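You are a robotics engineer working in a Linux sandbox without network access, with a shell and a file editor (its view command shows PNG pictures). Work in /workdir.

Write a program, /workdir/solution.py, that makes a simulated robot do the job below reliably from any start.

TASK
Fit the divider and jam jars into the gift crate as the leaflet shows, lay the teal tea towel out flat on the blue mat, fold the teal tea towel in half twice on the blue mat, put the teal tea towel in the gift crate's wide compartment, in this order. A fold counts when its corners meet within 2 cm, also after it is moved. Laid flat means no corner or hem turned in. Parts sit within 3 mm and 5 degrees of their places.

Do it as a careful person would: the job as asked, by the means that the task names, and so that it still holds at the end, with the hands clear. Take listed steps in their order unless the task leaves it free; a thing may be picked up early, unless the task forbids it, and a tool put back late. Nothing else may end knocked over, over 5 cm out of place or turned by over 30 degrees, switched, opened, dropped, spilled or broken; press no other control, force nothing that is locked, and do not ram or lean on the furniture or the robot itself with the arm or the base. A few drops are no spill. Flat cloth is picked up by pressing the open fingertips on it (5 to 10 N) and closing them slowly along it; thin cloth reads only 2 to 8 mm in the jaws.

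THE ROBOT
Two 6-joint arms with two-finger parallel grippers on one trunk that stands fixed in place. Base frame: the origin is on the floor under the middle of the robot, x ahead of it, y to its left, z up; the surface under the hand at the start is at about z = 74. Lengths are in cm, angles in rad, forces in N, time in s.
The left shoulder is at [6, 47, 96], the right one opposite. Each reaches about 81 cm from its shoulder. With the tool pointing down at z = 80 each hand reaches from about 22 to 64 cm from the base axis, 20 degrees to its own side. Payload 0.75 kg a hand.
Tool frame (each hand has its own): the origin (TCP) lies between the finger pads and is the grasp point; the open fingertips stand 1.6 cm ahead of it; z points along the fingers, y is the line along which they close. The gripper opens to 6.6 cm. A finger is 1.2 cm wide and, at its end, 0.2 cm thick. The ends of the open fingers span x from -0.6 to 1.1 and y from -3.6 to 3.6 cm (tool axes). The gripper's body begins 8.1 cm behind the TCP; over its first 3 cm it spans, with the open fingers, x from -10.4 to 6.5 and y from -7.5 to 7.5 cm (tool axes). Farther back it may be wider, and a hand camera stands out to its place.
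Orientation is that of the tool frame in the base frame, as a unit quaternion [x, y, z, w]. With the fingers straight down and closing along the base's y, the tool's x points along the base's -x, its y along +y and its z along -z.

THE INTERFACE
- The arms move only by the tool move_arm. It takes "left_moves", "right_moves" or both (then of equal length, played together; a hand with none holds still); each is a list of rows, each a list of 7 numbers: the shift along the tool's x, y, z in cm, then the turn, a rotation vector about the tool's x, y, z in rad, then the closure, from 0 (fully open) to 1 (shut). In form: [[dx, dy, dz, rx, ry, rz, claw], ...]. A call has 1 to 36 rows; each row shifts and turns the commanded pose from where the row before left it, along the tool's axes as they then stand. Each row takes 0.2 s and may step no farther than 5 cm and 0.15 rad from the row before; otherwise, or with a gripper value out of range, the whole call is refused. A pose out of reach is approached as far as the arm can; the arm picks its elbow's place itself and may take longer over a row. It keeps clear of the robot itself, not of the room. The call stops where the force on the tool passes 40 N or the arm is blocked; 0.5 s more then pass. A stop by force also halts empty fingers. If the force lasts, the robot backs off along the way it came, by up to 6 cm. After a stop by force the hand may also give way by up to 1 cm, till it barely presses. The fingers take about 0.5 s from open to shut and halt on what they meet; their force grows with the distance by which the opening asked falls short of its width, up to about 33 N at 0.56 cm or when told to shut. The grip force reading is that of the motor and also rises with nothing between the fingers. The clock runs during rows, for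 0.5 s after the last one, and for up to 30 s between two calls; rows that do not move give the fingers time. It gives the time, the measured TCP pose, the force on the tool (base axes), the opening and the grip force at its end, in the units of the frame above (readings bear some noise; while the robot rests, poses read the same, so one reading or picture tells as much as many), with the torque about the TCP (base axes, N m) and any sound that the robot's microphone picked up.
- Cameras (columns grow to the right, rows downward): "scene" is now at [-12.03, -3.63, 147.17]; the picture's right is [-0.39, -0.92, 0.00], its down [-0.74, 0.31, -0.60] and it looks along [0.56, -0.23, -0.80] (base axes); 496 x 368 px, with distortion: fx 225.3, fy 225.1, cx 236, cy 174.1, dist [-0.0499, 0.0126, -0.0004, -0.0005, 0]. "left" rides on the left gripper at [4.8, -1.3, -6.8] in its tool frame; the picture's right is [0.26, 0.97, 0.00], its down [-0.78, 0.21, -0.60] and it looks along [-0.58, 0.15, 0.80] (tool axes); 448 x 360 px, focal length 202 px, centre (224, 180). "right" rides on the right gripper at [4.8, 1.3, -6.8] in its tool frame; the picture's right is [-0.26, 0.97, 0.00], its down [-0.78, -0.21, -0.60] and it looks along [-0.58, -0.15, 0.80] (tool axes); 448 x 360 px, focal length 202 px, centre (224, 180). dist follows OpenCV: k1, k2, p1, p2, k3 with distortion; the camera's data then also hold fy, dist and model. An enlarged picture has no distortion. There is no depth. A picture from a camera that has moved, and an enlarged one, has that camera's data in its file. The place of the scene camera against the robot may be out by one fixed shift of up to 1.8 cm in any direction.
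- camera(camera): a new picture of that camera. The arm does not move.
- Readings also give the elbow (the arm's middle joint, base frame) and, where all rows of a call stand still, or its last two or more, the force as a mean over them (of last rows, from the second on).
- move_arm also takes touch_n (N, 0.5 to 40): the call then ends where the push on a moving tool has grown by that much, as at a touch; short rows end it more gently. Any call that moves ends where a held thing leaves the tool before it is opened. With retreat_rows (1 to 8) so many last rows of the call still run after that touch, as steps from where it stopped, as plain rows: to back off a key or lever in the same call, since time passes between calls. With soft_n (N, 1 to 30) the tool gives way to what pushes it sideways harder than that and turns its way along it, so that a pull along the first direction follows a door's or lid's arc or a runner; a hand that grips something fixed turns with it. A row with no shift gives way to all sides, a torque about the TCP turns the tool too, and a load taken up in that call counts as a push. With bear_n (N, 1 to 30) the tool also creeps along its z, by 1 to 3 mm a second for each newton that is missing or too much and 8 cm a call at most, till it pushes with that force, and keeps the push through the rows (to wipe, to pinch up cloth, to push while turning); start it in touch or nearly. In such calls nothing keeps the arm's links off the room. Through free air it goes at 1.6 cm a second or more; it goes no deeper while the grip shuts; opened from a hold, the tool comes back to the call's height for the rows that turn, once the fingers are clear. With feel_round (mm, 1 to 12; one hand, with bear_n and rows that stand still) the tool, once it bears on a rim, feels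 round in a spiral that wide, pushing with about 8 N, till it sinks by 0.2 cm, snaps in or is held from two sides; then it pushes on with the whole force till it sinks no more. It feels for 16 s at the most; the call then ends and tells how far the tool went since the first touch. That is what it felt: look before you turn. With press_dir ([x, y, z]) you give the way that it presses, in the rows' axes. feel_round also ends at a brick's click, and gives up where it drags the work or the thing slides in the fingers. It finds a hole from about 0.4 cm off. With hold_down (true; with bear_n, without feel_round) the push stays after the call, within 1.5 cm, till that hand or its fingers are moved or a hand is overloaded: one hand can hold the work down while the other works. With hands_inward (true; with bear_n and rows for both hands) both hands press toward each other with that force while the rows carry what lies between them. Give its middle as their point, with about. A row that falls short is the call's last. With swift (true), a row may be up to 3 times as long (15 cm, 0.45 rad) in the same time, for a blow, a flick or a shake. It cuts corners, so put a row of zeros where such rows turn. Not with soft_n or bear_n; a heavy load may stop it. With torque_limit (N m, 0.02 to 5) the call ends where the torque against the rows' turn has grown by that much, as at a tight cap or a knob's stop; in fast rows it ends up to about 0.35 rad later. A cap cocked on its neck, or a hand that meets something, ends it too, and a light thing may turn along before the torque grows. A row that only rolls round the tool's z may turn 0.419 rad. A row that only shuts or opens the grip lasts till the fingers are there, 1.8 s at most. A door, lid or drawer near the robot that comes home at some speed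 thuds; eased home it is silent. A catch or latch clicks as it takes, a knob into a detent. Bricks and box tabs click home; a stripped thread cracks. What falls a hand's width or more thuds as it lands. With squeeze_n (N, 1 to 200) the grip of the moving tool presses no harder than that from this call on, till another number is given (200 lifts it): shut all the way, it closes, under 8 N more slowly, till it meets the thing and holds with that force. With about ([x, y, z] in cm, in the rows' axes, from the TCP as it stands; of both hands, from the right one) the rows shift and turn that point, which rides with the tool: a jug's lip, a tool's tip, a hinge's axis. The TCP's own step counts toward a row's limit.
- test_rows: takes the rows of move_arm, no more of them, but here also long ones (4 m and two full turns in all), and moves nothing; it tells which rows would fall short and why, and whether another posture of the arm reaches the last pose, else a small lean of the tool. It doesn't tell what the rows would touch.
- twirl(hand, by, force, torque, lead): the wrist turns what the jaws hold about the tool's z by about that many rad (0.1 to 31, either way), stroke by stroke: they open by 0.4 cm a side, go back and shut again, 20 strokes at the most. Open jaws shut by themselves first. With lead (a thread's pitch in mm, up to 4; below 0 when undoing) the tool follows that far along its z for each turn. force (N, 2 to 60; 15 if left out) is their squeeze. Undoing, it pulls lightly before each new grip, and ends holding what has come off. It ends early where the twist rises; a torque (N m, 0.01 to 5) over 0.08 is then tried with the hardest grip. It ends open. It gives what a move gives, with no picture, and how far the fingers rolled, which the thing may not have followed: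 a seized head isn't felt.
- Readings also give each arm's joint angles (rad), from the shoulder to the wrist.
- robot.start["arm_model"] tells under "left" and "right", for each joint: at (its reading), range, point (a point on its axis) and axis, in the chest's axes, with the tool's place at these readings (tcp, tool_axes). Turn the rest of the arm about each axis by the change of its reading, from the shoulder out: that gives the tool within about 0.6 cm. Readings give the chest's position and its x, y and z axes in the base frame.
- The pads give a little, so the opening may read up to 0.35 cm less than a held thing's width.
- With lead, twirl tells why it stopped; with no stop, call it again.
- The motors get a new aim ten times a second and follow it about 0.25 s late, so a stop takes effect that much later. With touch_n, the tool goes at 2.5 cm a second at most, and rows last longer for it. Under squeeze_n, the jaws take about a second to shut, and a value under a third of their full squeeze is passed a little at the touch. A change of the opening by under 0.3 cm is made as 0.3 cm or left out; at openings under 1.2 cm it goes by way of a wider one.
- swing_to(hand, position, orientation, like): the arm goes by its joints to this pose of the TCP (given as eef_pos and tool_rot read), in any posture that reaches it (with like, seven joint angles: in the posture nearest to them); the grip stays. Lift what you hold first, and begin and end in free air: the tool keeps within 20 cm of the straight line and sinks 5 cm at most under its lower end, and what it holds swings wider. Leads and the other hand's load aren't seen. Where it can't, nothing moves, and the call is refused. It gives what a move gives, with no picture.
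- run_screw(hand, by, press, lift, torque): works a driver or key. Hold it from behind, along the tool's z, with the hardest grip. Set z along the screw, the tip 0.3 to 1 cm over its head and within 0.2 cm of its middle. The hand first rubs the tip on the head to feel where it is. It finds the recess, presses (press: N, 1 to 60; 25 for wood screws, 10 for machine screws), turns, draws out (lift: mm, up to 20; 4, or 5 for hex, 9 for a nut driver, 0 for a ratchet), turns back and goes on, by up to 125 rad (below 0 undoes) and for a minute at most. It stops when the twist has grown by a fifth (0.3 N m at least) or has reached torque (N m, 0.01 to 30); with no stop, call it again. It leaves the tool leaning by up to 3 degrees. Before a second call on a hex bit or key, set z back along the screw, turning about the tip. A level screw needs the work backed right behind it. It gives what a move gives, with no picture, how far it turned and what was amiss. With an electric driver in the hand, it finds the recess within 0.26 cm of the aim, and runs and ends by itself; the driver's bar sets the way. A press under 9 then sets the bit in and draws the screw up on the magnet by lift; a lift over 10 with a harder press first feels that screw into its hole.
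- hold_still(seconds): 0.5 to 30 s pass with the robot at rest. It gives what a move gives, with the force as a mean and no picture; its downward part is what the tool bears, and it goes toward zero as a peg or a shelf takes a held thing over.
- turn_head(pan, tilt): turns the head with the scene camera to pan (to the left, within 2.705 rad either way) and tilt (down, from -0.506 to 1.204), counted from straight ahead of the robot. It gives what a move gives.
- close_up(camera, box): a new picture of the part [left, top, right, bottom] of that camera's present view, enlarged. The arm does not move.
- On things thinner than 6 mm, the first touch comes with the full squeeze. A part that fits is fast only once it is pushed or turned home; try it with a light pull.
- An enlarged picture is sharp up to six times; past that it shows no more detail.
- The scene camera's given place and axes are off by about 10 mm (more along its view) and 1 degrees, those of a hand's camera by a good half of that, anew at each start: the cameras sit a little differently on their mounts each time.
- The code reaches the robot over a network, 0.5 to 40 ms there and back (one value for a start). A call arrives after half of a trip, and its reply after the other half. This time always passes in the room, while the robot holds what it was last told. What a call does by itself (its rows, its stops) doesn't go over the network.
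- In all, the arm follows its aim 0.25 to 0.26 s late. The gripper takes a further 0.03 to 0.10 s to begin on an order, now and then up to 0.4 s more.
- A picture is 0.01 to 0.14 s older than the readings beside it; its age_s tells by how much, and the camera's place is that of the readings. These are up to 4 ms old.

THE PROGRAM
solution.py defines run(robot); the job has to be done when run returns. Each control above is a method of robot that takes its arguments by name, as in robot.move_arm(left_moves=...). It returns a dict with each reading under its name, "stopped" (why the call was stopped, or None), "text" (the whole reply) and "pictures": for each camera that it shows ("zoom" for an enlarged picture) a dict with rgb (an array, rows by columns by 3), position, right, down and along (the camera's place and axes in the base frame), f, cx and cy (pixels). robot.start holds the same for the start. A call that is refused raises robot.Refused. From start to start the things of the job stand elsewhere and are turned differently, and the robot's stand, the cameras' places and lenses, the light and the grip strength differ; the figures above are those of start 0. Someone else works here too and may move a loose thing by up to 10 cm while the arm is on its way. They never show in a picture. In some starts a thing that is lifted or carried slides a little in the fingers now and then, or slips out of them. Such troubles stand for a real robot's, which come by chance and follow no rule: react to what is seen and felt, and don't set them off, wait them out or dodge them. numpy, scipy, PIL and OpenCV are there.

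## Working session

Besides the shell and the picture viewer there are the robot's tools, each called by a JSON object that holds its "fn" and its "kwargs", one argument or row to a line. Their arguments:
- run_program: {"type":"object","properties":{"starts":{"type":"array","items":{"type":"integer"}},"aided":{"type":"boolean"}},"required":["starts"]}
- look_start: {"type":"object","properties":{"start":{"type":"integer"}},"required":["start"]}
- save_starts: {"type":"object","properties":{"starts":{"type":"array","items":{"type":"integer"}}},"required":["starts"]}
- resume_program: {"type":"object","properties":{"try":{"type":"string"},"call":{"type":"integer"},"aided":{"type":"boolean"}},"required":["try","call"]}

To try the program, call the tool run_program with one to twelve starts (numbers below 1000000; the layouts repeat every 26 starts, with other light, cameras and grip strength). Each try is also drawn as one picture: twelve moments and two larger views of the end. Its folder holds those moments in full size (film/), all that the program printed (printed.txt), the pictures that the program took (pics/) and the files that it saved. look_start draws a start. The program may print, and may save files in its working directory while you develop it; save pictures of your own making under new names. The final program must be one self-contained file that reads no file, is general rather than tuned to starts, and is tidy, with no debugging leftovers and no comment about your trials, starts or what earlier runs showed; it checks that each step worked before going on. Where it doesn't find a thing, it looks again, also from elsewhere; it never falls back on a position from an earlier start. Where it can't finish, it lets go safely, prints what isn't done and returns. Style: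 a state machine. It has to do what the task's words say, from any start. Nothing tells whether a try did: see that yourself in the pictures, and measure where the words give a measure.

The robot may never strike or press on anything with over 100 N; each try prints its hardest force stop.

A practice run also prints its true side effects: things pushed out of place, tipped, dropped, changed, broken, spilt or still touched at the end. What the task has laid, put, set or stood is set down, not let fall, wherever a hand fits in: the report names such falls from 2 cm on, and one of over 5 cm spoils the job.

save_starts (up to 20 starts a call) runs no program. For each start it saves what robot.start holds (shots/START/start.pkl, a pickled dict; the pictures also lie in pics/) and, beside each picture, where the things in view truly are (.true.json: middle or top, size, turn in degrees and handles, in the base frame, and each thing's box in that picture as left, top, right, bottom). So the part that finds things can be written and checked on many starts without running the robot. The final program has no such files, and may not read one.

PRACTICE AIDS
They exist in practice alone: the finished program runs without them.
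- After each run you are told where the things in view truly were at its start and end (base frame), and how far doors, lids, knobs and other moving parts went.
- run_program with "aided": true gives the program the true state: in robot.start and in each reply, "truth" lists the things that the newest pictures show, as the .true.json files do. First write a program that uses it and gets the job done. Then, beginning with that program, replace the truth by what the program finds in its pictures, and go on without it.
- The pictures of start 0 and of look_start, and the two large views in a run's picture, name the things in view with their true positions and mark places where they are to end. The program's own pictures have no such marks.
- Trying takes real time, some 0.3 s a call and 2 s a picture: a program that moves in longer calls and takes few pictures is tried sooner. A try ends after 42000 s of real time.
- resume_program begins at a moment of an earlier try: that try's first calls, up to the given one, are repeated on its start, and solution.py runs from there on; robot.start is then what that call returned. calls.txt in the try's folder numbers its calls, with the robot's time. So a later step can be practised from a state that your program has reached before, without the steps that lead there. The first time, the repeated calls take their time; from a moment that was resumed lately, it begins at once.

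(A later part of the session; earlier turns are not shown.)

```bash
cd /workdir && ls && ls src dev && wc -l src/*.py && cat src/10_core.py
```

```text
__pycache__
dev
pics
runs
shots
solution.py
src
start0
tmp
dev:
ba1.py
ba2.py
calls.py
cl.py
cl_old.py
cl_old2.py
core_old.py
e1.py
e10.py
e11.py
e12.py
e13.py
e14.py
e15.py
e16.py
e17.py
e18.py
e19.py
e2.py
e20.py
e21.py
e22.py
e23.py
e24.py
e25.py
e26.py
e27.py
e28.py
e29.py
e3.py
e30.py
e31.py
e32.py
e33.py
e34.py
e35.py
e36.py
e37.py
e38.py
e39.py
e4.py
e40.py
e41.py
e42.py
e43.py
e44.py
e45.py
e46.py
e47.py
e48.py
e49.py
e5.py
e50.py
e51.py
e52.py
e53.py
e54.py
e55.py
e56.py
e57.py
e58.py
e6.py
e7.py
e8.py
e9.py
exlib.py
fr.py
g1.py
g2.py
g3.py
hv.py
kin0.py
last.sh
lay.py
logwrap.py
m.py
m2.py
mk.sh
rib.py
rp.py
s.sh
showlog.py
tv.py
tw.py
util.py

src:
10_core.py
20_vision.py
30_rig.py
40_crate_vision.py
50_packer.py
60_towel_vision.py
70_folder.py
  322 src/10_core.py
  160 src/20_vision.py
   92 src/30_rig.py
  238 src/40_crate_vision.py
  236 src/50_packer.py
  115 src/60_towel_vision.py
  343 src/70_folder.py
 1506 total
import itertools
import re

import cv2
import numpy as np
from scipy import ndimage
from scipy.optimize import least_squares, linear_sum_assignment
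from scipy.spatial.transform import Rotation

TABLE_Z = 74.0
UP = np.array([0.0, 0.0, 1.0])


class Retry(Exception):
    """A step did not work; the state machine decides what to try next."""


# ---------------------------------------------------------------- geometry

def unit(v):
    v = np.asarray(v, float)
    return v / (np.linalg.norm(v, axis=-1, keepdims=True) + 1e-12)


def dist(a, b):
    return float(np.linalg.norm(np.subtract(a, b)))


def wrap(angle):
    return (angle + np.pi) % (2 * np.pi) - np.pi


def heading(v):
    return float(np.arctan2(v[1], v[0]))


def along(angle):
    return np.array([np.cos(angle), np.sin(angle)])


def across(v):
    return np.array([-v[1], v[0]])


def at(xy, z):
    xy = np.asarray(xy, float)[..., :2]
    return np.concatenate([xy, np.broadcast_to(z, xy.shape[:-1])[..., None]], axis=-1)


def turn(rotvec):
    return Rotation.from_rotvec(rotvec).as_matrix()


def rotvec_of(matrix):
    return Rotation.from_matrix(matrix).as_rotvec()


def rot_y(angle):
    c, s = np.cos(angle), np.sin(angle)
    return np.array([[c, 0, s], [0, 1, 0], [-s, 0, c]])


def rot_z(angle):
    c, s = np.cos(angle), np.sin(angle)
    return np.array([[c, -s, 0], [s, c, 0], [0, 0, 1]])


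def pointing_down(yaw, lean=(0.0, 0.0)):
    """Tool axes with the hand camera facing `yaw`; the fingertips lean toward the vector `lean` by its length."""
    return turn([lean[1], -lean[0], 0.0]) @ rot_z(yaw) @ np.diag([-1.0, 1.0, -1.0])


class Pose:
    """A rigid frame: origin p and axes R (columns)."""

    def __init__(self, p=(0.0, 0.0, 0.0), R=np.eye(3)):
        self.p, self.R = np.array(p, float), np.array(R, float)

    def __matmul__(self, other):
        return Pose(self.p + self.R @ other.p, self.R @ other.R)

    def __call__(self, points):
        return np.asarray(points, float) @ self.R.T + self.p

    def inv(self):
        return Pose(-self.R.T @ self.p, self.R.T)

    def shifted(self, by):
        return Pose(self.p + by, self.R)

    def raised(self, height):
        return self.shifted(height * UP)

    def nudged(self, x):
        """This frame turned by x[:3] and shifted by x[3:], both in its own axes."""
        return self @ Pose(x[3:], turn(x[:3]))

    def offset_from(self, other):
        d = other.inv() @ self
        return np.r_[rotvec_of(d.R), d.p]

    @property
    def yaw(self):
        return heading(self.R[:, 0])


# ---------------------------------------------------------------- arms

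UPPER_ARM = np.array([5.955, 0.0, 30.0])
FOREARM, HAND_LENGTH = 30.0, 19.97
FINGERTIP = 1.5
FULL_OPENING = 6.6
JOINT_LOW = np.array([-2.9, -1.7, 0.50, -2.0, 0.15, -3.0])
JOINT_HIGH = np.array([2.9, 1.18, 3.0, 2.0, 2.14, 3.0])
JOINT_FRICTION = np.array([0.0025, 0.019, 0.007, 0.0025, 0.004, 0.0035])
JOINT_SAG = np.array([0.0, -0.025, -0.005, 0.0, 0.0, 0.0])
MAX_LEAN = 0.7
MAX_ROWS = 36


class Arm:
    """Kinematics and state of one arm. Its joints trail the command by sag and friction, which it learns and leads."""

    def __init__(self, side, start):
        self.side = side
        model = start["arm_model"][side]
        self.shoulder = np.add(start["chest position"], model["point"][1])
        mirror = np.sign(model["axis"][0][2])
        self.signs = np.array([mirror, 1, 1, mirror, 1, mirror])
        self.claw = 0.0
        self.offsets, self.base, self.mount = np.zeros(6), np.zeros(3), None
        self.read(start)
        self.goal = self.command = self.reading
        self.way, self.lag = np.zeros(6), np.c_[JOINT_SAG, JOINT_FRICTION]
        self.doubt = np.array([np.diag([0.01, 0.3 * f]) ** 2 for f in JOINT_FRICTION])

    def forward(self, q):
        upper = rot_z(q[0]) @ rot_y(q[1])
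        fore = upper @ rot_y(q[2])
        R = fore @ rot_z(q[3]) @ rot_y(q[4]) @ rot_z(q[5])
        return Pose(self.shoulder + self.base + upper @ UPPER_ARM + FOREARM * fore[:, 2] + HAND_LENGTH * R[:, 2], R)

    def inverse(self, pose):
        w = pose.p - HAND_LENGTH * pose.R[:, 2] - self.shoulder - self.base
        upper, crank = np.linalg.norm(UPPER_ARM), np.arctan2(UPPER_ARM[0], UPPER_ARM[2])
        bend = np.arccos(np.clip((w @ w - upper ** 2 - FOREARM ** 2) / (2 * upper * FOREARM), -1, 1))
        lift = np.arctan2(np.hypot(w[0], w[1]), w[2]) - np.arctan2(FOREARM * np.sin(bend),
                                                                   upper + FOREARM * np.cos(bend))
        q = [heading(w), lift - crank, bend + crank]
        m = (rot_z(q[0]) @ rot_y(q[1] + q[2])).T @ pose.R
        return np.array(q + [np.arctan2(m[1, 2], m[0, 2]), np.arccos(np.clip(m[2, 2], -1, 1)),
                             np.arctan2(m[2, 1], -m[2, 0])])

    def margin(self, pose):
        """How far (rad) the nearest joint stays from its end at this pose; below zero it is out of reach."""
        q = self.inverse(pose) - self.offsets
        return float(np.minimum(q - JOINT_LOW, JOINT_HIGH - q).min())

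    def true_pose(self, q, reading):
        """Where the tool is at these motor readings, once the joints' offsets are allowed for."""
        return self.forward(q + self.offsets).shifted(reading.p - self.forward(q).p + self.base)

    def read(self, reply):
        self.q = np.delete(reply[self.side + "_joint angles"], 2) * self.signs
        self.reading = Pose(reply[self.side + "_eef_pos"], self.forward(self.q).R)
        self.pose = self.true_pose(self.q, self.reading)
        self.width = reply[self.side + "_width"]
        self.force = np.array(reply[self.side + "_ft_force"])

    @property
    def tip(self):
        return self.pose([0.0, 0.0, FINGERTIP])

    @property
    def yaw(self):
        return heading(-self.pose.R[:, 0])

    def reach(self, tip, yaw, lean=(0.0, 0.0), level=False, margin=0.03):
        """The pose with the fingertips at `tip`, leaning outward as far as the reach needs (None if it is too far).

        With `level` it leans only about the closing line, so that both fingertips stay at one height."""
        way = unit(np.subtract(tip, self.shoulder)[:2])
        if level:
            way = along(yaw) * np.sign(along(yaw) @ way)
        for more in np.arange(0.0, MAX_LEAN, 0.02):
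            R = pointing_down(yaw, more * way + lean)
            pose = Pose(tip - FINGERTIP * R[:, 2], R)
            if self.margin(pose) > margin and self.inverse(pose)[2] > np.interp(more, [0, 0.35, 0.6], [1.1, 1.0, 0.6]):
                return pose
        return None

    def loads(self):
        """The factors on each joint's sag and friction at the goal; the shoulder's grow with the reach."""
        factors = np.c_[np.ones(6), self.way]
        extension = dist(self.goal([0, 0, -12])[:2], self.shoulder[:2]) / 50
        factors[1] *= [extension, 0.3 + 0.7 * extension]
        return factors

    def learn_lag(self):
        """After a move through free air: a Kalman update of each joint's sag and friction from what it fell short by."""
        h = self.loads()
        ph = np.einsum("jab,jb->ja", self.doubt, h)
        gain = ph / (np.sum(ph * h, axis=1) + 0.002 ** 2)[:, None]
        self.lag = self.lag + gain * (self.inverse(self.goal) - self.inverse(self.pose))[:, None]
        self.doubt = self.doubt - gain[:, :, None] * ph[:, None]

    def line(self, a, b, count):
        """Poses on the straight line from a to b, turning the way the joints would."""
        qa, qb = self.inverse(a), self.inverse(b)
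        return [Pose(a.p + t * (b.p - a.p), self.forward(qa + t * (qb - qa)).R)
                for t in np.arange(1, count + 1) / count]

    def steps(self, a, b, step):
        spin = np.abs(self.inverse(b) - self.inverse(a))
        angle = max(np.linalg.norm(rotvec_of(a.R.T @ b.R)), spin[5] - spin[0])
        return max(1, int(np.ceil(max(dist(a.p, b.p) / step, angle / min(0.11, 0.06 * step)))))

    def commands(self, poses):
        """The commands under which the tool passes through these poses."""
        commands, q = [], self.inverse(self.pose)
        self.doubt = self.doubt + np.diag([0.0015 + 0.0002 * dist(self.pose.p, poses[-1].p), 0.0]) ** 2
        for self.goal in poses:
            need = self.inverse(self.goal) - q
            self.way = np.where(np.abs(need) > 0.001, np.sign(need), self.way)
            q = q + need
            commands.append(self.forward(q - self.offsets + np.sum(self.lag * self.loads(), axis=1)).shifted(-self.base))
        return commands

    def rows(self, commands, claws):
        """Gives (row, command after it) for each row that it takes to pass through these commands."""
        rows, here = [], self.command
        for there, claw in zip(commands, claws):
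            x = there.offset_from(here)
            parts = int(max(np.linalg.norm(x[:3]) / 0.149, np.linalg.norm(x[3:]) / 4.95)) + 1
            for k in range(parts):
                row = [*turn(-x[:3] * k / parts) @ x[3:] / parts, *x[:3] / parts, claw]
                rows.append(([float(v) for v in row], here.nudged(x * (k + 1) / parts)))
            here = there
        return rows


def claw_for(opening):
    return float(np.clip(1 - opening / FULL_OPENING, 0, 1))


class Body:
    """The robot's two arms and head."""

    def __init__(self, robot):
        self.robot = robot
        self.left, self.right = Arm("left", robot.start), Arm("right", robot.start)
        self.arms = (self.left, self.right)
        self.reply = robot.start

    def note(self, reply):
        self.reply = reply
        for arm in self.arms:
            arm.read(reply)
        return reply

    def send(self, rows, **options):
        """Plays {arm: rows}; gives the reason if that was stopped."""
        count = max(len(r) for r in rows.values())
        rows = {arm: r + [([0.0] * 6 + r[-1][0][6:], r[-1][1])] * (count - len(r)) for arm, r in rows.items()}
        done = 0
        while done < count:
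            part = {arm: r[done:done + MAX_ROWS] for arm, r in rows.items()}
            stopped = self.note(self.robot.move_arm(**{arm.side + "_moves": [row for row, _ in r]
                                                       for arm, r in part.items()}, **options))["stopped"]
            row = re.search(r"row (\d+)", stopped or "")
            played = int(row.group(1)) if row else min(MAX_ROWS, count - done)
            for arm, r in part.items():
                before = r[played - 2][1] if played > 1 else arm.command
                arm.claw, arm.command = r[played - 1][0][6], r[played - 1][1]
                if stopped:
                    way = unit(arm.command.p - before.p)
                    arm.command = arm.command.shifted(way * (way @ (arm.reading.p - arm.command.p)))
            if stopped:
                dbg('STOP', stopped[:110], [arm.width for arm in rows])  # DBG
            if stopped and "left the tool" not in stopped:
                return stopped
            done += played
        return None

    def move(self, routes, step=3.5, opening=None, free=True, **options):
        """Takes each arm of {arm: [poses]} through its poses on straight lines, all in step."""
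        paths = {arm: [] for arm in routes}
        last = {arm: arm.pose for arm in routes}
        for goals in zip(*routes.values()):
            count = max(arm.steps(last[arm], goal, step) for arm, goal in zip(routes, goals))
            for arm, goal in zip(routes, goals):
                paths[arm] += arm.line(last[arm], goal, count)
                last[arm] = goal
        stopped = self.send({arm: arm.rows(arm.commands(path),
                                           itertools.repeat(arm.claw if opening is None else claw_for(opening)))
                             for arm, path in paths.items()}, **options)
        if free and not stopped:
            for arm in routes:
                arm.learn_lag()
        return stopped

    def go(self, arm, *poses, **options):
        return self.move({arm: poses}, **options)

    def grip(self, arms, opening, count=1, wait=0, **options):
        """Brings the fingers to this opening over `count` rows."""
        claws = {arm: [*np.linspace(arm.claw, claw_for(opening), count + 1)[1:], *[claw_for(opening)] * wait]
                 for arm in arms}
        return self.send({arm: arm.rows([arm.command] * len(c), c) for arm, c in claws.items()}, **options)

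    def press(self, arm, force, shifts, openings):
        """Bears down with this force while the tool passes through the shifts and the fingers through the openings."""
        start = arm.command
        rows = arm.rows([start.shifted(shift) for shift in shifts], [claw_for(w) for w in openings])
        return self.send({arm: rows}, bear_n=force, press_dir=(start.R.T @ -UP).tolist())

    def jump(self, arm, goal):
        """Commands a nearby pose outright, so that the command is known again after a press or a stop."""
        arm.command = arm.commands([goal])[0]
        self.note(self.robot.swing_to(hand=arm.side, position=arm.command.p.tolist(),
                                      orientation=Rotation.from_matrix(arm.command.R).as_quat().tolist()))
        arm.learn_lag()
```

```bash
cd /workdir && cat src/70_folder.py
```

```text
# ---------------------------------------------------------------- handling the towel

HAND_BODY = np.array([[x, side * y, z] for side in (-1, -0.5, 0, 0.5, 1) for x, y, z in (
    (-10.4, 4, -8.1), (-7, 4, -8.1), (-3, 7.5, -8.1), (3, 7.5, -8.1), (6.5, 2.5, -8.1), (5.5, 2.5, -6.0))])
EMPTY = 0.07
LEAFLET_FRONT = 65.0
LIP = 3.0
LANDING = ((-1.5, 4.5), (0.5, 2.6), (0.4, 1.6), (0, 0.5))
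STROKE_ROLL = 0.02


def lean_of(pose):
    return float(np.arccos(np.clip(-pose.R[2, 2], -1, 1)))


def lowest_edge(pose):
    """Where along the tool's x the fingertips bear on the mat."""
    return float(np.interp(pose.R[2, 0], [-0.06, 0.06], [1.1, -0.6]))


def routes_of(stops):
    """Turns a series of {arm: pose} into {arm: poses}."""
    stops = list(stops)
    return {arm: [stop[arm] for stop in stops] for arm in stops[0]}


def first_that_works(plan, options):
    for option in options[:-1]:
        try:
            return plan(option)
        except Retry:
            pass
    return plan(options[-1])


class CornerGrip:
    """A way to pinch a corner. The outer fingertip starts at `start` from its tip and sweeps along `inward`, which
    is a mix of the corner's two edges."""

    def __init__(self, arm, corner, mix, side):
        self.arm, self.tip, self.inward = arm, corner.p, unit(mix @ corner.sides)
        self.start, self.bite = (1.7 - 0.7 * np.array(mix)) @ corner.sides, 4.0 if all(mix) else 4.5
        self.yaw = heading(self.inward) + side * np.pi / 2

    def spot(self, tip, spin):
        return tip + rot_z(spin)[:2, :2] @ (self.start + self.bite * self.inward)


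class Folder(Packer):
    """Spreads and folds the towel. Heights are those of the fingertips over the mat."""

    def __init__(self, robot):
        super().__init__(robot)
        self.cloth = None

    # -- looking

    def survey_towel(self):
        self.park()
        centre, half = np.array([47.0, -5.0]), np.array([30.0, 60.0])
        for _ in range(2):
            self.cloth = Cloth(self.survey(centre, half), self.mat, centre, half)
            low, high = self.cloth.outline.min(axis=0), self.cloth.outline.max(axis=0)
            centre, half = (low + high) / 2, (high - low) / 2 + 6
        return self.cloth

    # -- poses

    def is_clear(self, pose):
        """Whether the gripper's body stays off the trunk, the crate with its jars, and the leaflet behind the mat."""
        body = pose(HAND_BODY)
        x, y, height = (self.crate.inv()(body)).T
        crate_top = np.select([np.abs(x - POCKETS[0, 0]) < LID_RADIUS + 1, np.abs(x - SLOT_X) < 2],
                              [LID_TOP, DIVIDER_TOP], CRATE_RIM)
        return not np.any((body[:, 0] < TRUNK_FRONT + 1) & (body[:, 2] < TRUNK_TOP + 0.8)
                          | (body[:, 0] > LEAFLET_FRONT + 0.4 * height) & (body[:, 1] < 21)
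                          | (np.abs(x) < CRATE_HALF[0] + 1) & (np.abs(y) < CRATE_HALF[1] + 1) & (height < crate_top + 0.8))

    def tool(self, arm, xy, height, yaw, lean=(0.0, 0.0), level=False):
        pose = arm.reach(at(xy, CLOTH_Z + height), yaw, np.array(lean), level, 0.08 if height < 1 else 0.03)
        if pose is None or not self.is_clear(pose):
            raise Retry("the towel is out of reach")
        return pose.raised(-lowest_edge(pose) * pose.R[2, 0])

    def held_corner(self, grip, tip, height, spin):
        """The tool's pose with the pinched corner's tip over `tip`, turned by `spin` from how it lay."""
        return self.tool(grip.arm, grip.spot(tip, spin), height, grip.yaw + spin, level=height < 3)

    def corner_grip(self, arm, corner, stops, mixes):
        """The first kind of grip that can pinch the corner and take it through the stops (tip, height, spin)."""
        stops, options = [(corner.p, 0, 0), *stops], []
        for (rank, mix), side in itertools.product(enumerate(mixes), (-1, 1)):
            grip = CornerGrip(arm, corner, mix, side)
            try:
                first = self.held_corner(grip, *stops[0])
                grip.start = grip.start - 0.6 * lowest_edge(first) * first.R[:2, 0]
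                poses = [self.held_corner(grip, *stop) for stop in stops]
            except Retry:
                continue
            rolls = np.array([arm.inverse(pose)[5] for pose in poses])
            if lean_of(poses[0]) < 0.53 and np.all(np.abs(np.diff(rolls + [spin for *_, spin in stops])) < np.pi):
                grip.cost = 0.4 * rank + lean_of(poses[0]) + 0.5 * lean_of(poses[-1]) + 0.01 * np.abs(rolls).max()
                options.append(grip)
        return min(options, key=lambda grip: grip.cost, default=None)

    # -- gripping

    def close_on(self, poses_at, opening, force):
        """Presses the open fingertips on the cloth and shuts them slowly; poses_at gives {arm: pose} for an opening."""
        first, rows = poses_at(opening), {}
        self.move({arm: [pose.raised(9), pose.raised(3)] for arm, pose in first.items()}, opening=opening)
        self.move({arm: [pose.raised(0.9)] for arm, pose in first.items()}, step=1.0)
        openings = opening * np.r_[np.ones(7), np.linspace(1, 0, 15)[1:], 0, 0]
        for arm, poses in routes_of(map(poses_at, openings)).items():
            lead = first[arm].R.T @ arm.command.R
            rows[arm] = arm.rows([Pose(arm.command.p + pose.p - first[arm].p, pose.R @ lead) for pose in poses],
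                                 map(claw_for, openings))
        self.send(rows, bear_n=force, press_dir=np.mean([arm.command.R.T @ -UP for arm in rows], axis=0).tolist())
        for arm, pose in poses_at(0).items():
            dbg('pinch', arm.side, arm.width, arm.pose.p - pose.p, 'lean %.2f' % lean_of(first[arm]))  # DBG
            self.jump(arm, pose.raised(1.5))
            dbg_hand(self, arm)  # DBG

    def pinch(self, arm, spot, inward, yaw, opening, force, rise):
        """The inner fingertip stays at `spot`, `rise` higher than the outer one, which sweeps the cloth toward it."""
        meeting = self.tool(arm, spot, 0, yaw, level=True)

        def poses_at(width):
            roll = np.arcsin(rise / max(width, 1.5, 5 * rise))
            R = turn(np.cross(at(inward, 0), UP) * roll) @ meeting.R
            return {arm: Pose(meeting(FINGERTIP * UP) + at(-inward, np.sin(roll)) * width / 2 - FINGERTIP * R[:, 2], R)}

        self.close_on(poses_at, opening, force)

    def pinch_corner(self, grip):
        for grip.bite in grip.bite + np.array([0, 1.5, 0.7]):
            self.pinch(grip.arm, grip.spot(grip.tip, 0), grip.inward, grip.yaw, grip.bite, 5, 0.05)
            if grip.arm.width > EMPTY:
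                break
            self.go(grip.arm, grip.arm.pose.raised(3), step=1.5)
        self.check_cloth(grip.arm)

    def check_cloth(self, *arms):
        if not all(EMPTY < arm.width < 1.2 for arm in arms):
            raise Retry("the towel is not in the fingers")

    def draw(self, routes, step):
        """Moves the hands that hold the towel."""
        stopped = self.move(routes, step=step)
        self.check_cloth(*routes)
        if stopped:
            raise Retry("the towel was held back")

    def settle(self):
        """Lets the hanging cloth stop swinging."""
        self.note(self.robot.hold_still(seconds=1.5))
        dbg_towel(self, 'hang')  # DBG

    def slip_off(self, arms, way, path=((2.5, 0.8), (4, 3), (4, 8))):
        """Opens the fingers with the lower one staying put, and draws that one out from under the cloth."""
        shares, rows = np.linspace(0, 1, 6)[1:], {}
        for arm in arms:
            lift = arm.command.R[:, 1] * np.sign(arm.command.R[:, 1] @ at(-way, 1))
            rows[arm] = arm.rows([arm.command.shifted(1.25 * lift * t) for t in shares], map(claw_for, 2.5 * shares))
        self.send(rows)
        self.move({arm: [arm.pose.shifted(at(out * way, up)) for out, up in path] for arm in arms}, step=1.0)

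    def smooth_out(self, *grips):
        """Opens the fingers on the mat so that the outer ones stroke the pinched pleats flat and draw the hem taut."""
        shares = np.r_[np.zeros(6), np.linspace(0, 1, 13)[1:], 1]
        middle, rows = np.mean([grip.arm.tip for grip in grips], axis=0), {}
        for grip in grips:
            arm, opening = grip.arm, min(FULL_OPENING, grip.bite + 1.5)
            outward = -along(heading(grip.inward) + arm.yaw - grip.yaw)
            stroke = at(outward * (opening / 2 + 0.5) + 0.02 * (arm.tip - middle)[:2], 0)
            tilted = Pose(arm.command.p, turn(np.cross(UP, at(outward, 0)) * STROKE_ROLL) @ arm.command.R)
            rows[arm] = arm.rows([tilted.shifted(stroke * t) for t in shares], map(claw_for, opening * shares))
        self.send(rows, bear_n=4)
        for arm in rows:
            self.jump(arm, arm.pose.raised(4))
            dbg_hand(self, arm)  # DBG

    # -- spreading

    def drag_corner(self, arm, corner, goal):
        """Draws a corner over the mat so that its tip comes to lie at `goal`."""
        spin = wrap(heading(corner.p - goal) - heading(corner.inward))
        stops = [(corner.p + t * (goal - corner.p), height, spin * min(1, 2 * t))
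                 for t, height in ((0.1, 4), (0.5, 5), (0.9, 3), (1, 0.6))]
        grip = self.corner_grip(arm, corner, stops, [(1, 1), (1, 0), (0, 1)])
        if grip is None:
            raise Retry("the towel is out of reach")
        self.pinch_corner(grip)
        self.draw({arm: [self.held_corner(grip, *stop) for stop in stops]}, 2.5)
        self.smooth_out(grip)

    def lay_plan(self, first, second, place, way):
        """Grips and stops for lifting the towel by two corners and laying it down along x (`way` is 1) or back."""
        drop, start = TOWEL[1] - 5, np.clip(place[0] - way * TOWEL[1] / 2, 27, 57)
        end = place[0] + TOWEL[1] / 2 - 1.5 if way > 0 else min(place[0] - TOWEL[1] / 2 + 1.5, start - 29.5)
        chord, plan = heading(second.p - first.p), []
        for corner, side in ((first, -1), (second, 1)):
            spin = wrap(way * np.pi / 2 - chord) + wrap(chord + np.pi / 2 + side * np.pi / 4 - heading(corner.inward))
            y = place[1] + way * side * (TOWEL[0] / 2 + 0.2)
            lift = [(corner.p + t * ((start, y) - corner.p), height, t * spin)
                    for t, height in ((0.05, 8), (0.5, 22), (1, drop + 3))]
            lay = [((x, y), height, spin) for x, height in (
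                (start, drop + 1), (start + way * 5, drop - 3), (end - way * 12, drop / 2),
                *((end + way * x, height) for x, height in LANDING))]
            grip = self.corner_grip(self.left if way * side > 0 else self.right, corner, lift + lay,
                                    [(0, 1)[::side], (1, 1)])
            if grip is None:
                return None
            plan.append((grip, lift, lay))
        return plan

    def lay_out(self, plan):
        for grip, _, _ in plan:
            self.pinch_corner(grip)
        self.draw({grip.arm: [self.held_corner(grip, *stop) for stop in lift] for grip, lift, _ in plan}, 2.5)
        self.settle()
        self.draw({grip.arm: [self.held_corner(grip, *stop) for stop in lay] for grip, _, lay in plan}, 1.5)
        dbg_towel(self, 'laid'); [dbg_hand(self, grip.arm) for grip, _, _ in plan]  # DBG
        self.smooth_out(*(grip for grip, _, _ in plan))

    def free_place(self):
        """Where the towel's middle is to lie, its long side along y: on the mat and clear of the crate."""
        corners = QUADRANTS * CRATE_HALF
        rim = self.crate(at(np.linspace(corners, np.roll(corners, 1, axis=0), 30).reshape(-1, 2), 0))
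        x = min(45.0, self.mat[0] + 3)
        edge = rim[np.abs(rim[:, 0] - x) < TOWEL[1] / 2 + 2, 1].max(initial=-np.inf)
        return np.array([x, max(self.mat[1], min(self.mat[1] + 2.5, -2), edge + 2 + TOWEL[0] / 2)])

    def corner_pairs(self):
        """Pairs of corners that seem to share an edge, the likeliest first; the cloth lies to the left of that edge."""
        corners, pairs = self.cloth.corners(), []
        for first, second in itertools.permutations(corners, 2):
            run = {c: (c.index - first.index) % len(self.cloth.outline) * Cloth.STEP for c in corners}
            skipped = max([c.score for c in corners if 0 < run[c] < run[second]], default=0)
            pairs.append((first.score + second.score + 0.1 * (first.hems[1] == second.hems[0]) - max(skipped - 0.4, 0)
                          - 0.03 * max(0, 30 - run[second], run[second] - 49) - 0.012 * max(0, 42 - run[second]), first, second))
        return sorted(pairs, key=lambda pair: -pair[0])

    # -- folding

    def lying(self):
        """The cloth's middle, the way along it to the right, and its size."""
        pose, size = self.cloth.rectangle()
        return pose.p[:2], along(pose.yaw) * -np.sign(np.sin(pose.yaw)), size

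    def fold_lengthwise(self):
        """Lifts the towel by the middles of its short edges, so that it hangs doubled, and lays it down hems first."""
        middle, way, size = self.lying()

        def hands(middle, height, way=(0.0, -1.0), trail=0.0, stretch=0.15):
            half = np.multiply(way, size[0] / 2 - 1.75 + stretch)
            return {arm: self.tool(arm, middle + side * half, height, heading(-side * half), -trail * across(way), True)
                    for arm, side in zip(self.arms, (-1, 1))}

        def lay_at(y):
            return [hands((x, y), height, trail=trail) for x, height, trail in (
                (24, 17.5, 0), (24, 15.5, 0), (32.5, 12.5, 0.05), (38.75, 6.5, 0.3), (43, 2.5, 0.5), (45, 0.8, 0.5))]

        hang, *lay = first_that_works(lay_at, self.free_place()[1] + np.arange(6))
        lift = [hands(middle, 7, way), hands(middle, 17.5, way), hang]
        self.close_on(lambda _: hands(middle, 0, way, stretch=0), 5, 5)
        self.check_cloth(*self.arms)
        self.draw(routes_of(lift), 2.5)
        self.settle()
        self.draw(routes_of(lay), 1.5)
        dbg_towel(self, 'down')  # DBG
        self.slip_off(self.arms, along(0))

    def sight_cloth(self, centre, half):
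        self.cloth = Cloth(self.survey(centre, half), self.mat, centre, half)

    def fold_crosswise(self):
        """Draws the strip to the left, so that the left hand can reach its other end, and rolls it back over itself."""
        arm, inset, height = self.left, 6.5, 5.0
        middle, way, size = self.lying()
        spot = middle - way * (size[0] / 2 - LIP) - across(way) * (size[1] / 2 - inset)
        self.pinch(arm, spot, way, heading(across(way)), LIP + 2, 3, 0.35)
        self.check_cloth(arm)
        start = np.array([spot[0], size[0] - LIP - 4])
        self.draw({arm: [self.tool(arm, start, 1.5, 0.0)]}, 2.5)
        self.sight_cloth(middle + start - spot, size[::-1] / 2 + 6)
        dbg_towel(self, 'dragged', False); dbg_cloth(self)  # DBG
        middle, way, size = self.lying()
        corner = middle + way * size[0] / 2 - across(way) * size[1] / 2
        way = unit(corner + inset * across(way) - start)
        end = corner + inset * across(way) - 2.2 * way

        def roll_to(stops, step):
            self.draw({arm: [self.tool(arm, xy, z, heading(across(way)), -trail * way) for xy, z, trail in stops]}, step)

        roll_to([(start + 1.5 * way, 0.7 * height, 0.2), (start + 5 * way, height, 0.5), (start + 15 * way, height, 0.5),
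                 (end - 10 * way, height, 0.4), (end - 2 * way, height, 0.3)], 1.5)
        for _ in range(4):
            self.sight_cloth(corner + inset * across(way), (14, 14))
            crept = self.cloth.reach_along(corner + np.outer(np.arange(1, 5, 0.5), across(way)), way) * way
            corner, end = corner + crept, end + crept
            dbg_towel(self, 'rolled', False); dbg_cloth(self); dbg('  crept', crept, corner)  # DBG
            if (end - arm.tip[:2]) @ way < 1.3:
                break
            roll_to([(end - 0.8 * way, height, 0.3)], 1.0)
        roll_to([(end, 1.2, 0.3)], 1.0)
        dbg_towel(self, 'down'); dbg_hand(self, arm)  # DBG
        self.slip_off([arm], way)

    # -- stowing

    def stow_plan(self, yaw, offset):
        """Tool poses that lay the hanging towel along the wide compartment, and the way they lead. The towel's middle
        hangs `offset` cm toward the tool's yaw from the fingers."""
        arm, plans = self.right, []
        for side, facing in itertools.product((-1, 1), repeat=2):
            way = side * self.crate.R[:2, 1]
            try:
                poses = [self.tool(arm, self.crate([WIDE_X - facing * offset, side * y, 0]), CRATE_FLOOR + height,
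                                   heading(facing * self.crate.R[:2, 0]), -trail * way) for y, height, trail in (
                    (-14, 30, 0), (-14, 23, 0), (-10.5, 19, 0), (-8, 17, 0), (-1, 9.5, 0.1), (6, 3, 0.2), (8, 1.2, 0.2))]
            except Retry:
                continue
            plans.append((abs(arm.inverse(poses[0])[5]) + 2 * (side == facing), poses, way))
        if not plans:
            raise Retry("the wide compartment is out of reach")
        return min(plans, key=lambda plan: plan[0])[1:]

    def stow(self):
        arm, inset = self.right, 6.0
        middle, way, size = self.lying()
        spot, yaw = middle + way * (size[0] / 2 - LIP) - across(way) * (size[1] / 2 - inset), heading(across(way))
        (hang, *lay), onward = self.stow_plan(yaw, size[1] / 2 - inset)
        self.pinch(arm, spot, -way, yaw, LIP + 2, 5, 0.5)
        dbg_towel(self, 'held'); snap(self, 'held', spot, way, yaw, size[1] / 2 - inset)  # DBG
        self.draw({arm: [*(self.tool(arm, spot - back * way, height, yaw) for back, height in ((0, 4), (3, 12), (10, 22), (10, 30))),
                         hang]}, 1.5)
        self.settle()
        self.draw({arm: lay}, 1.2)
        dbg_towel(self, 'down'); dbg_hand(self, arm)  # DBG
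        self.slip_off([arm], onward)
```

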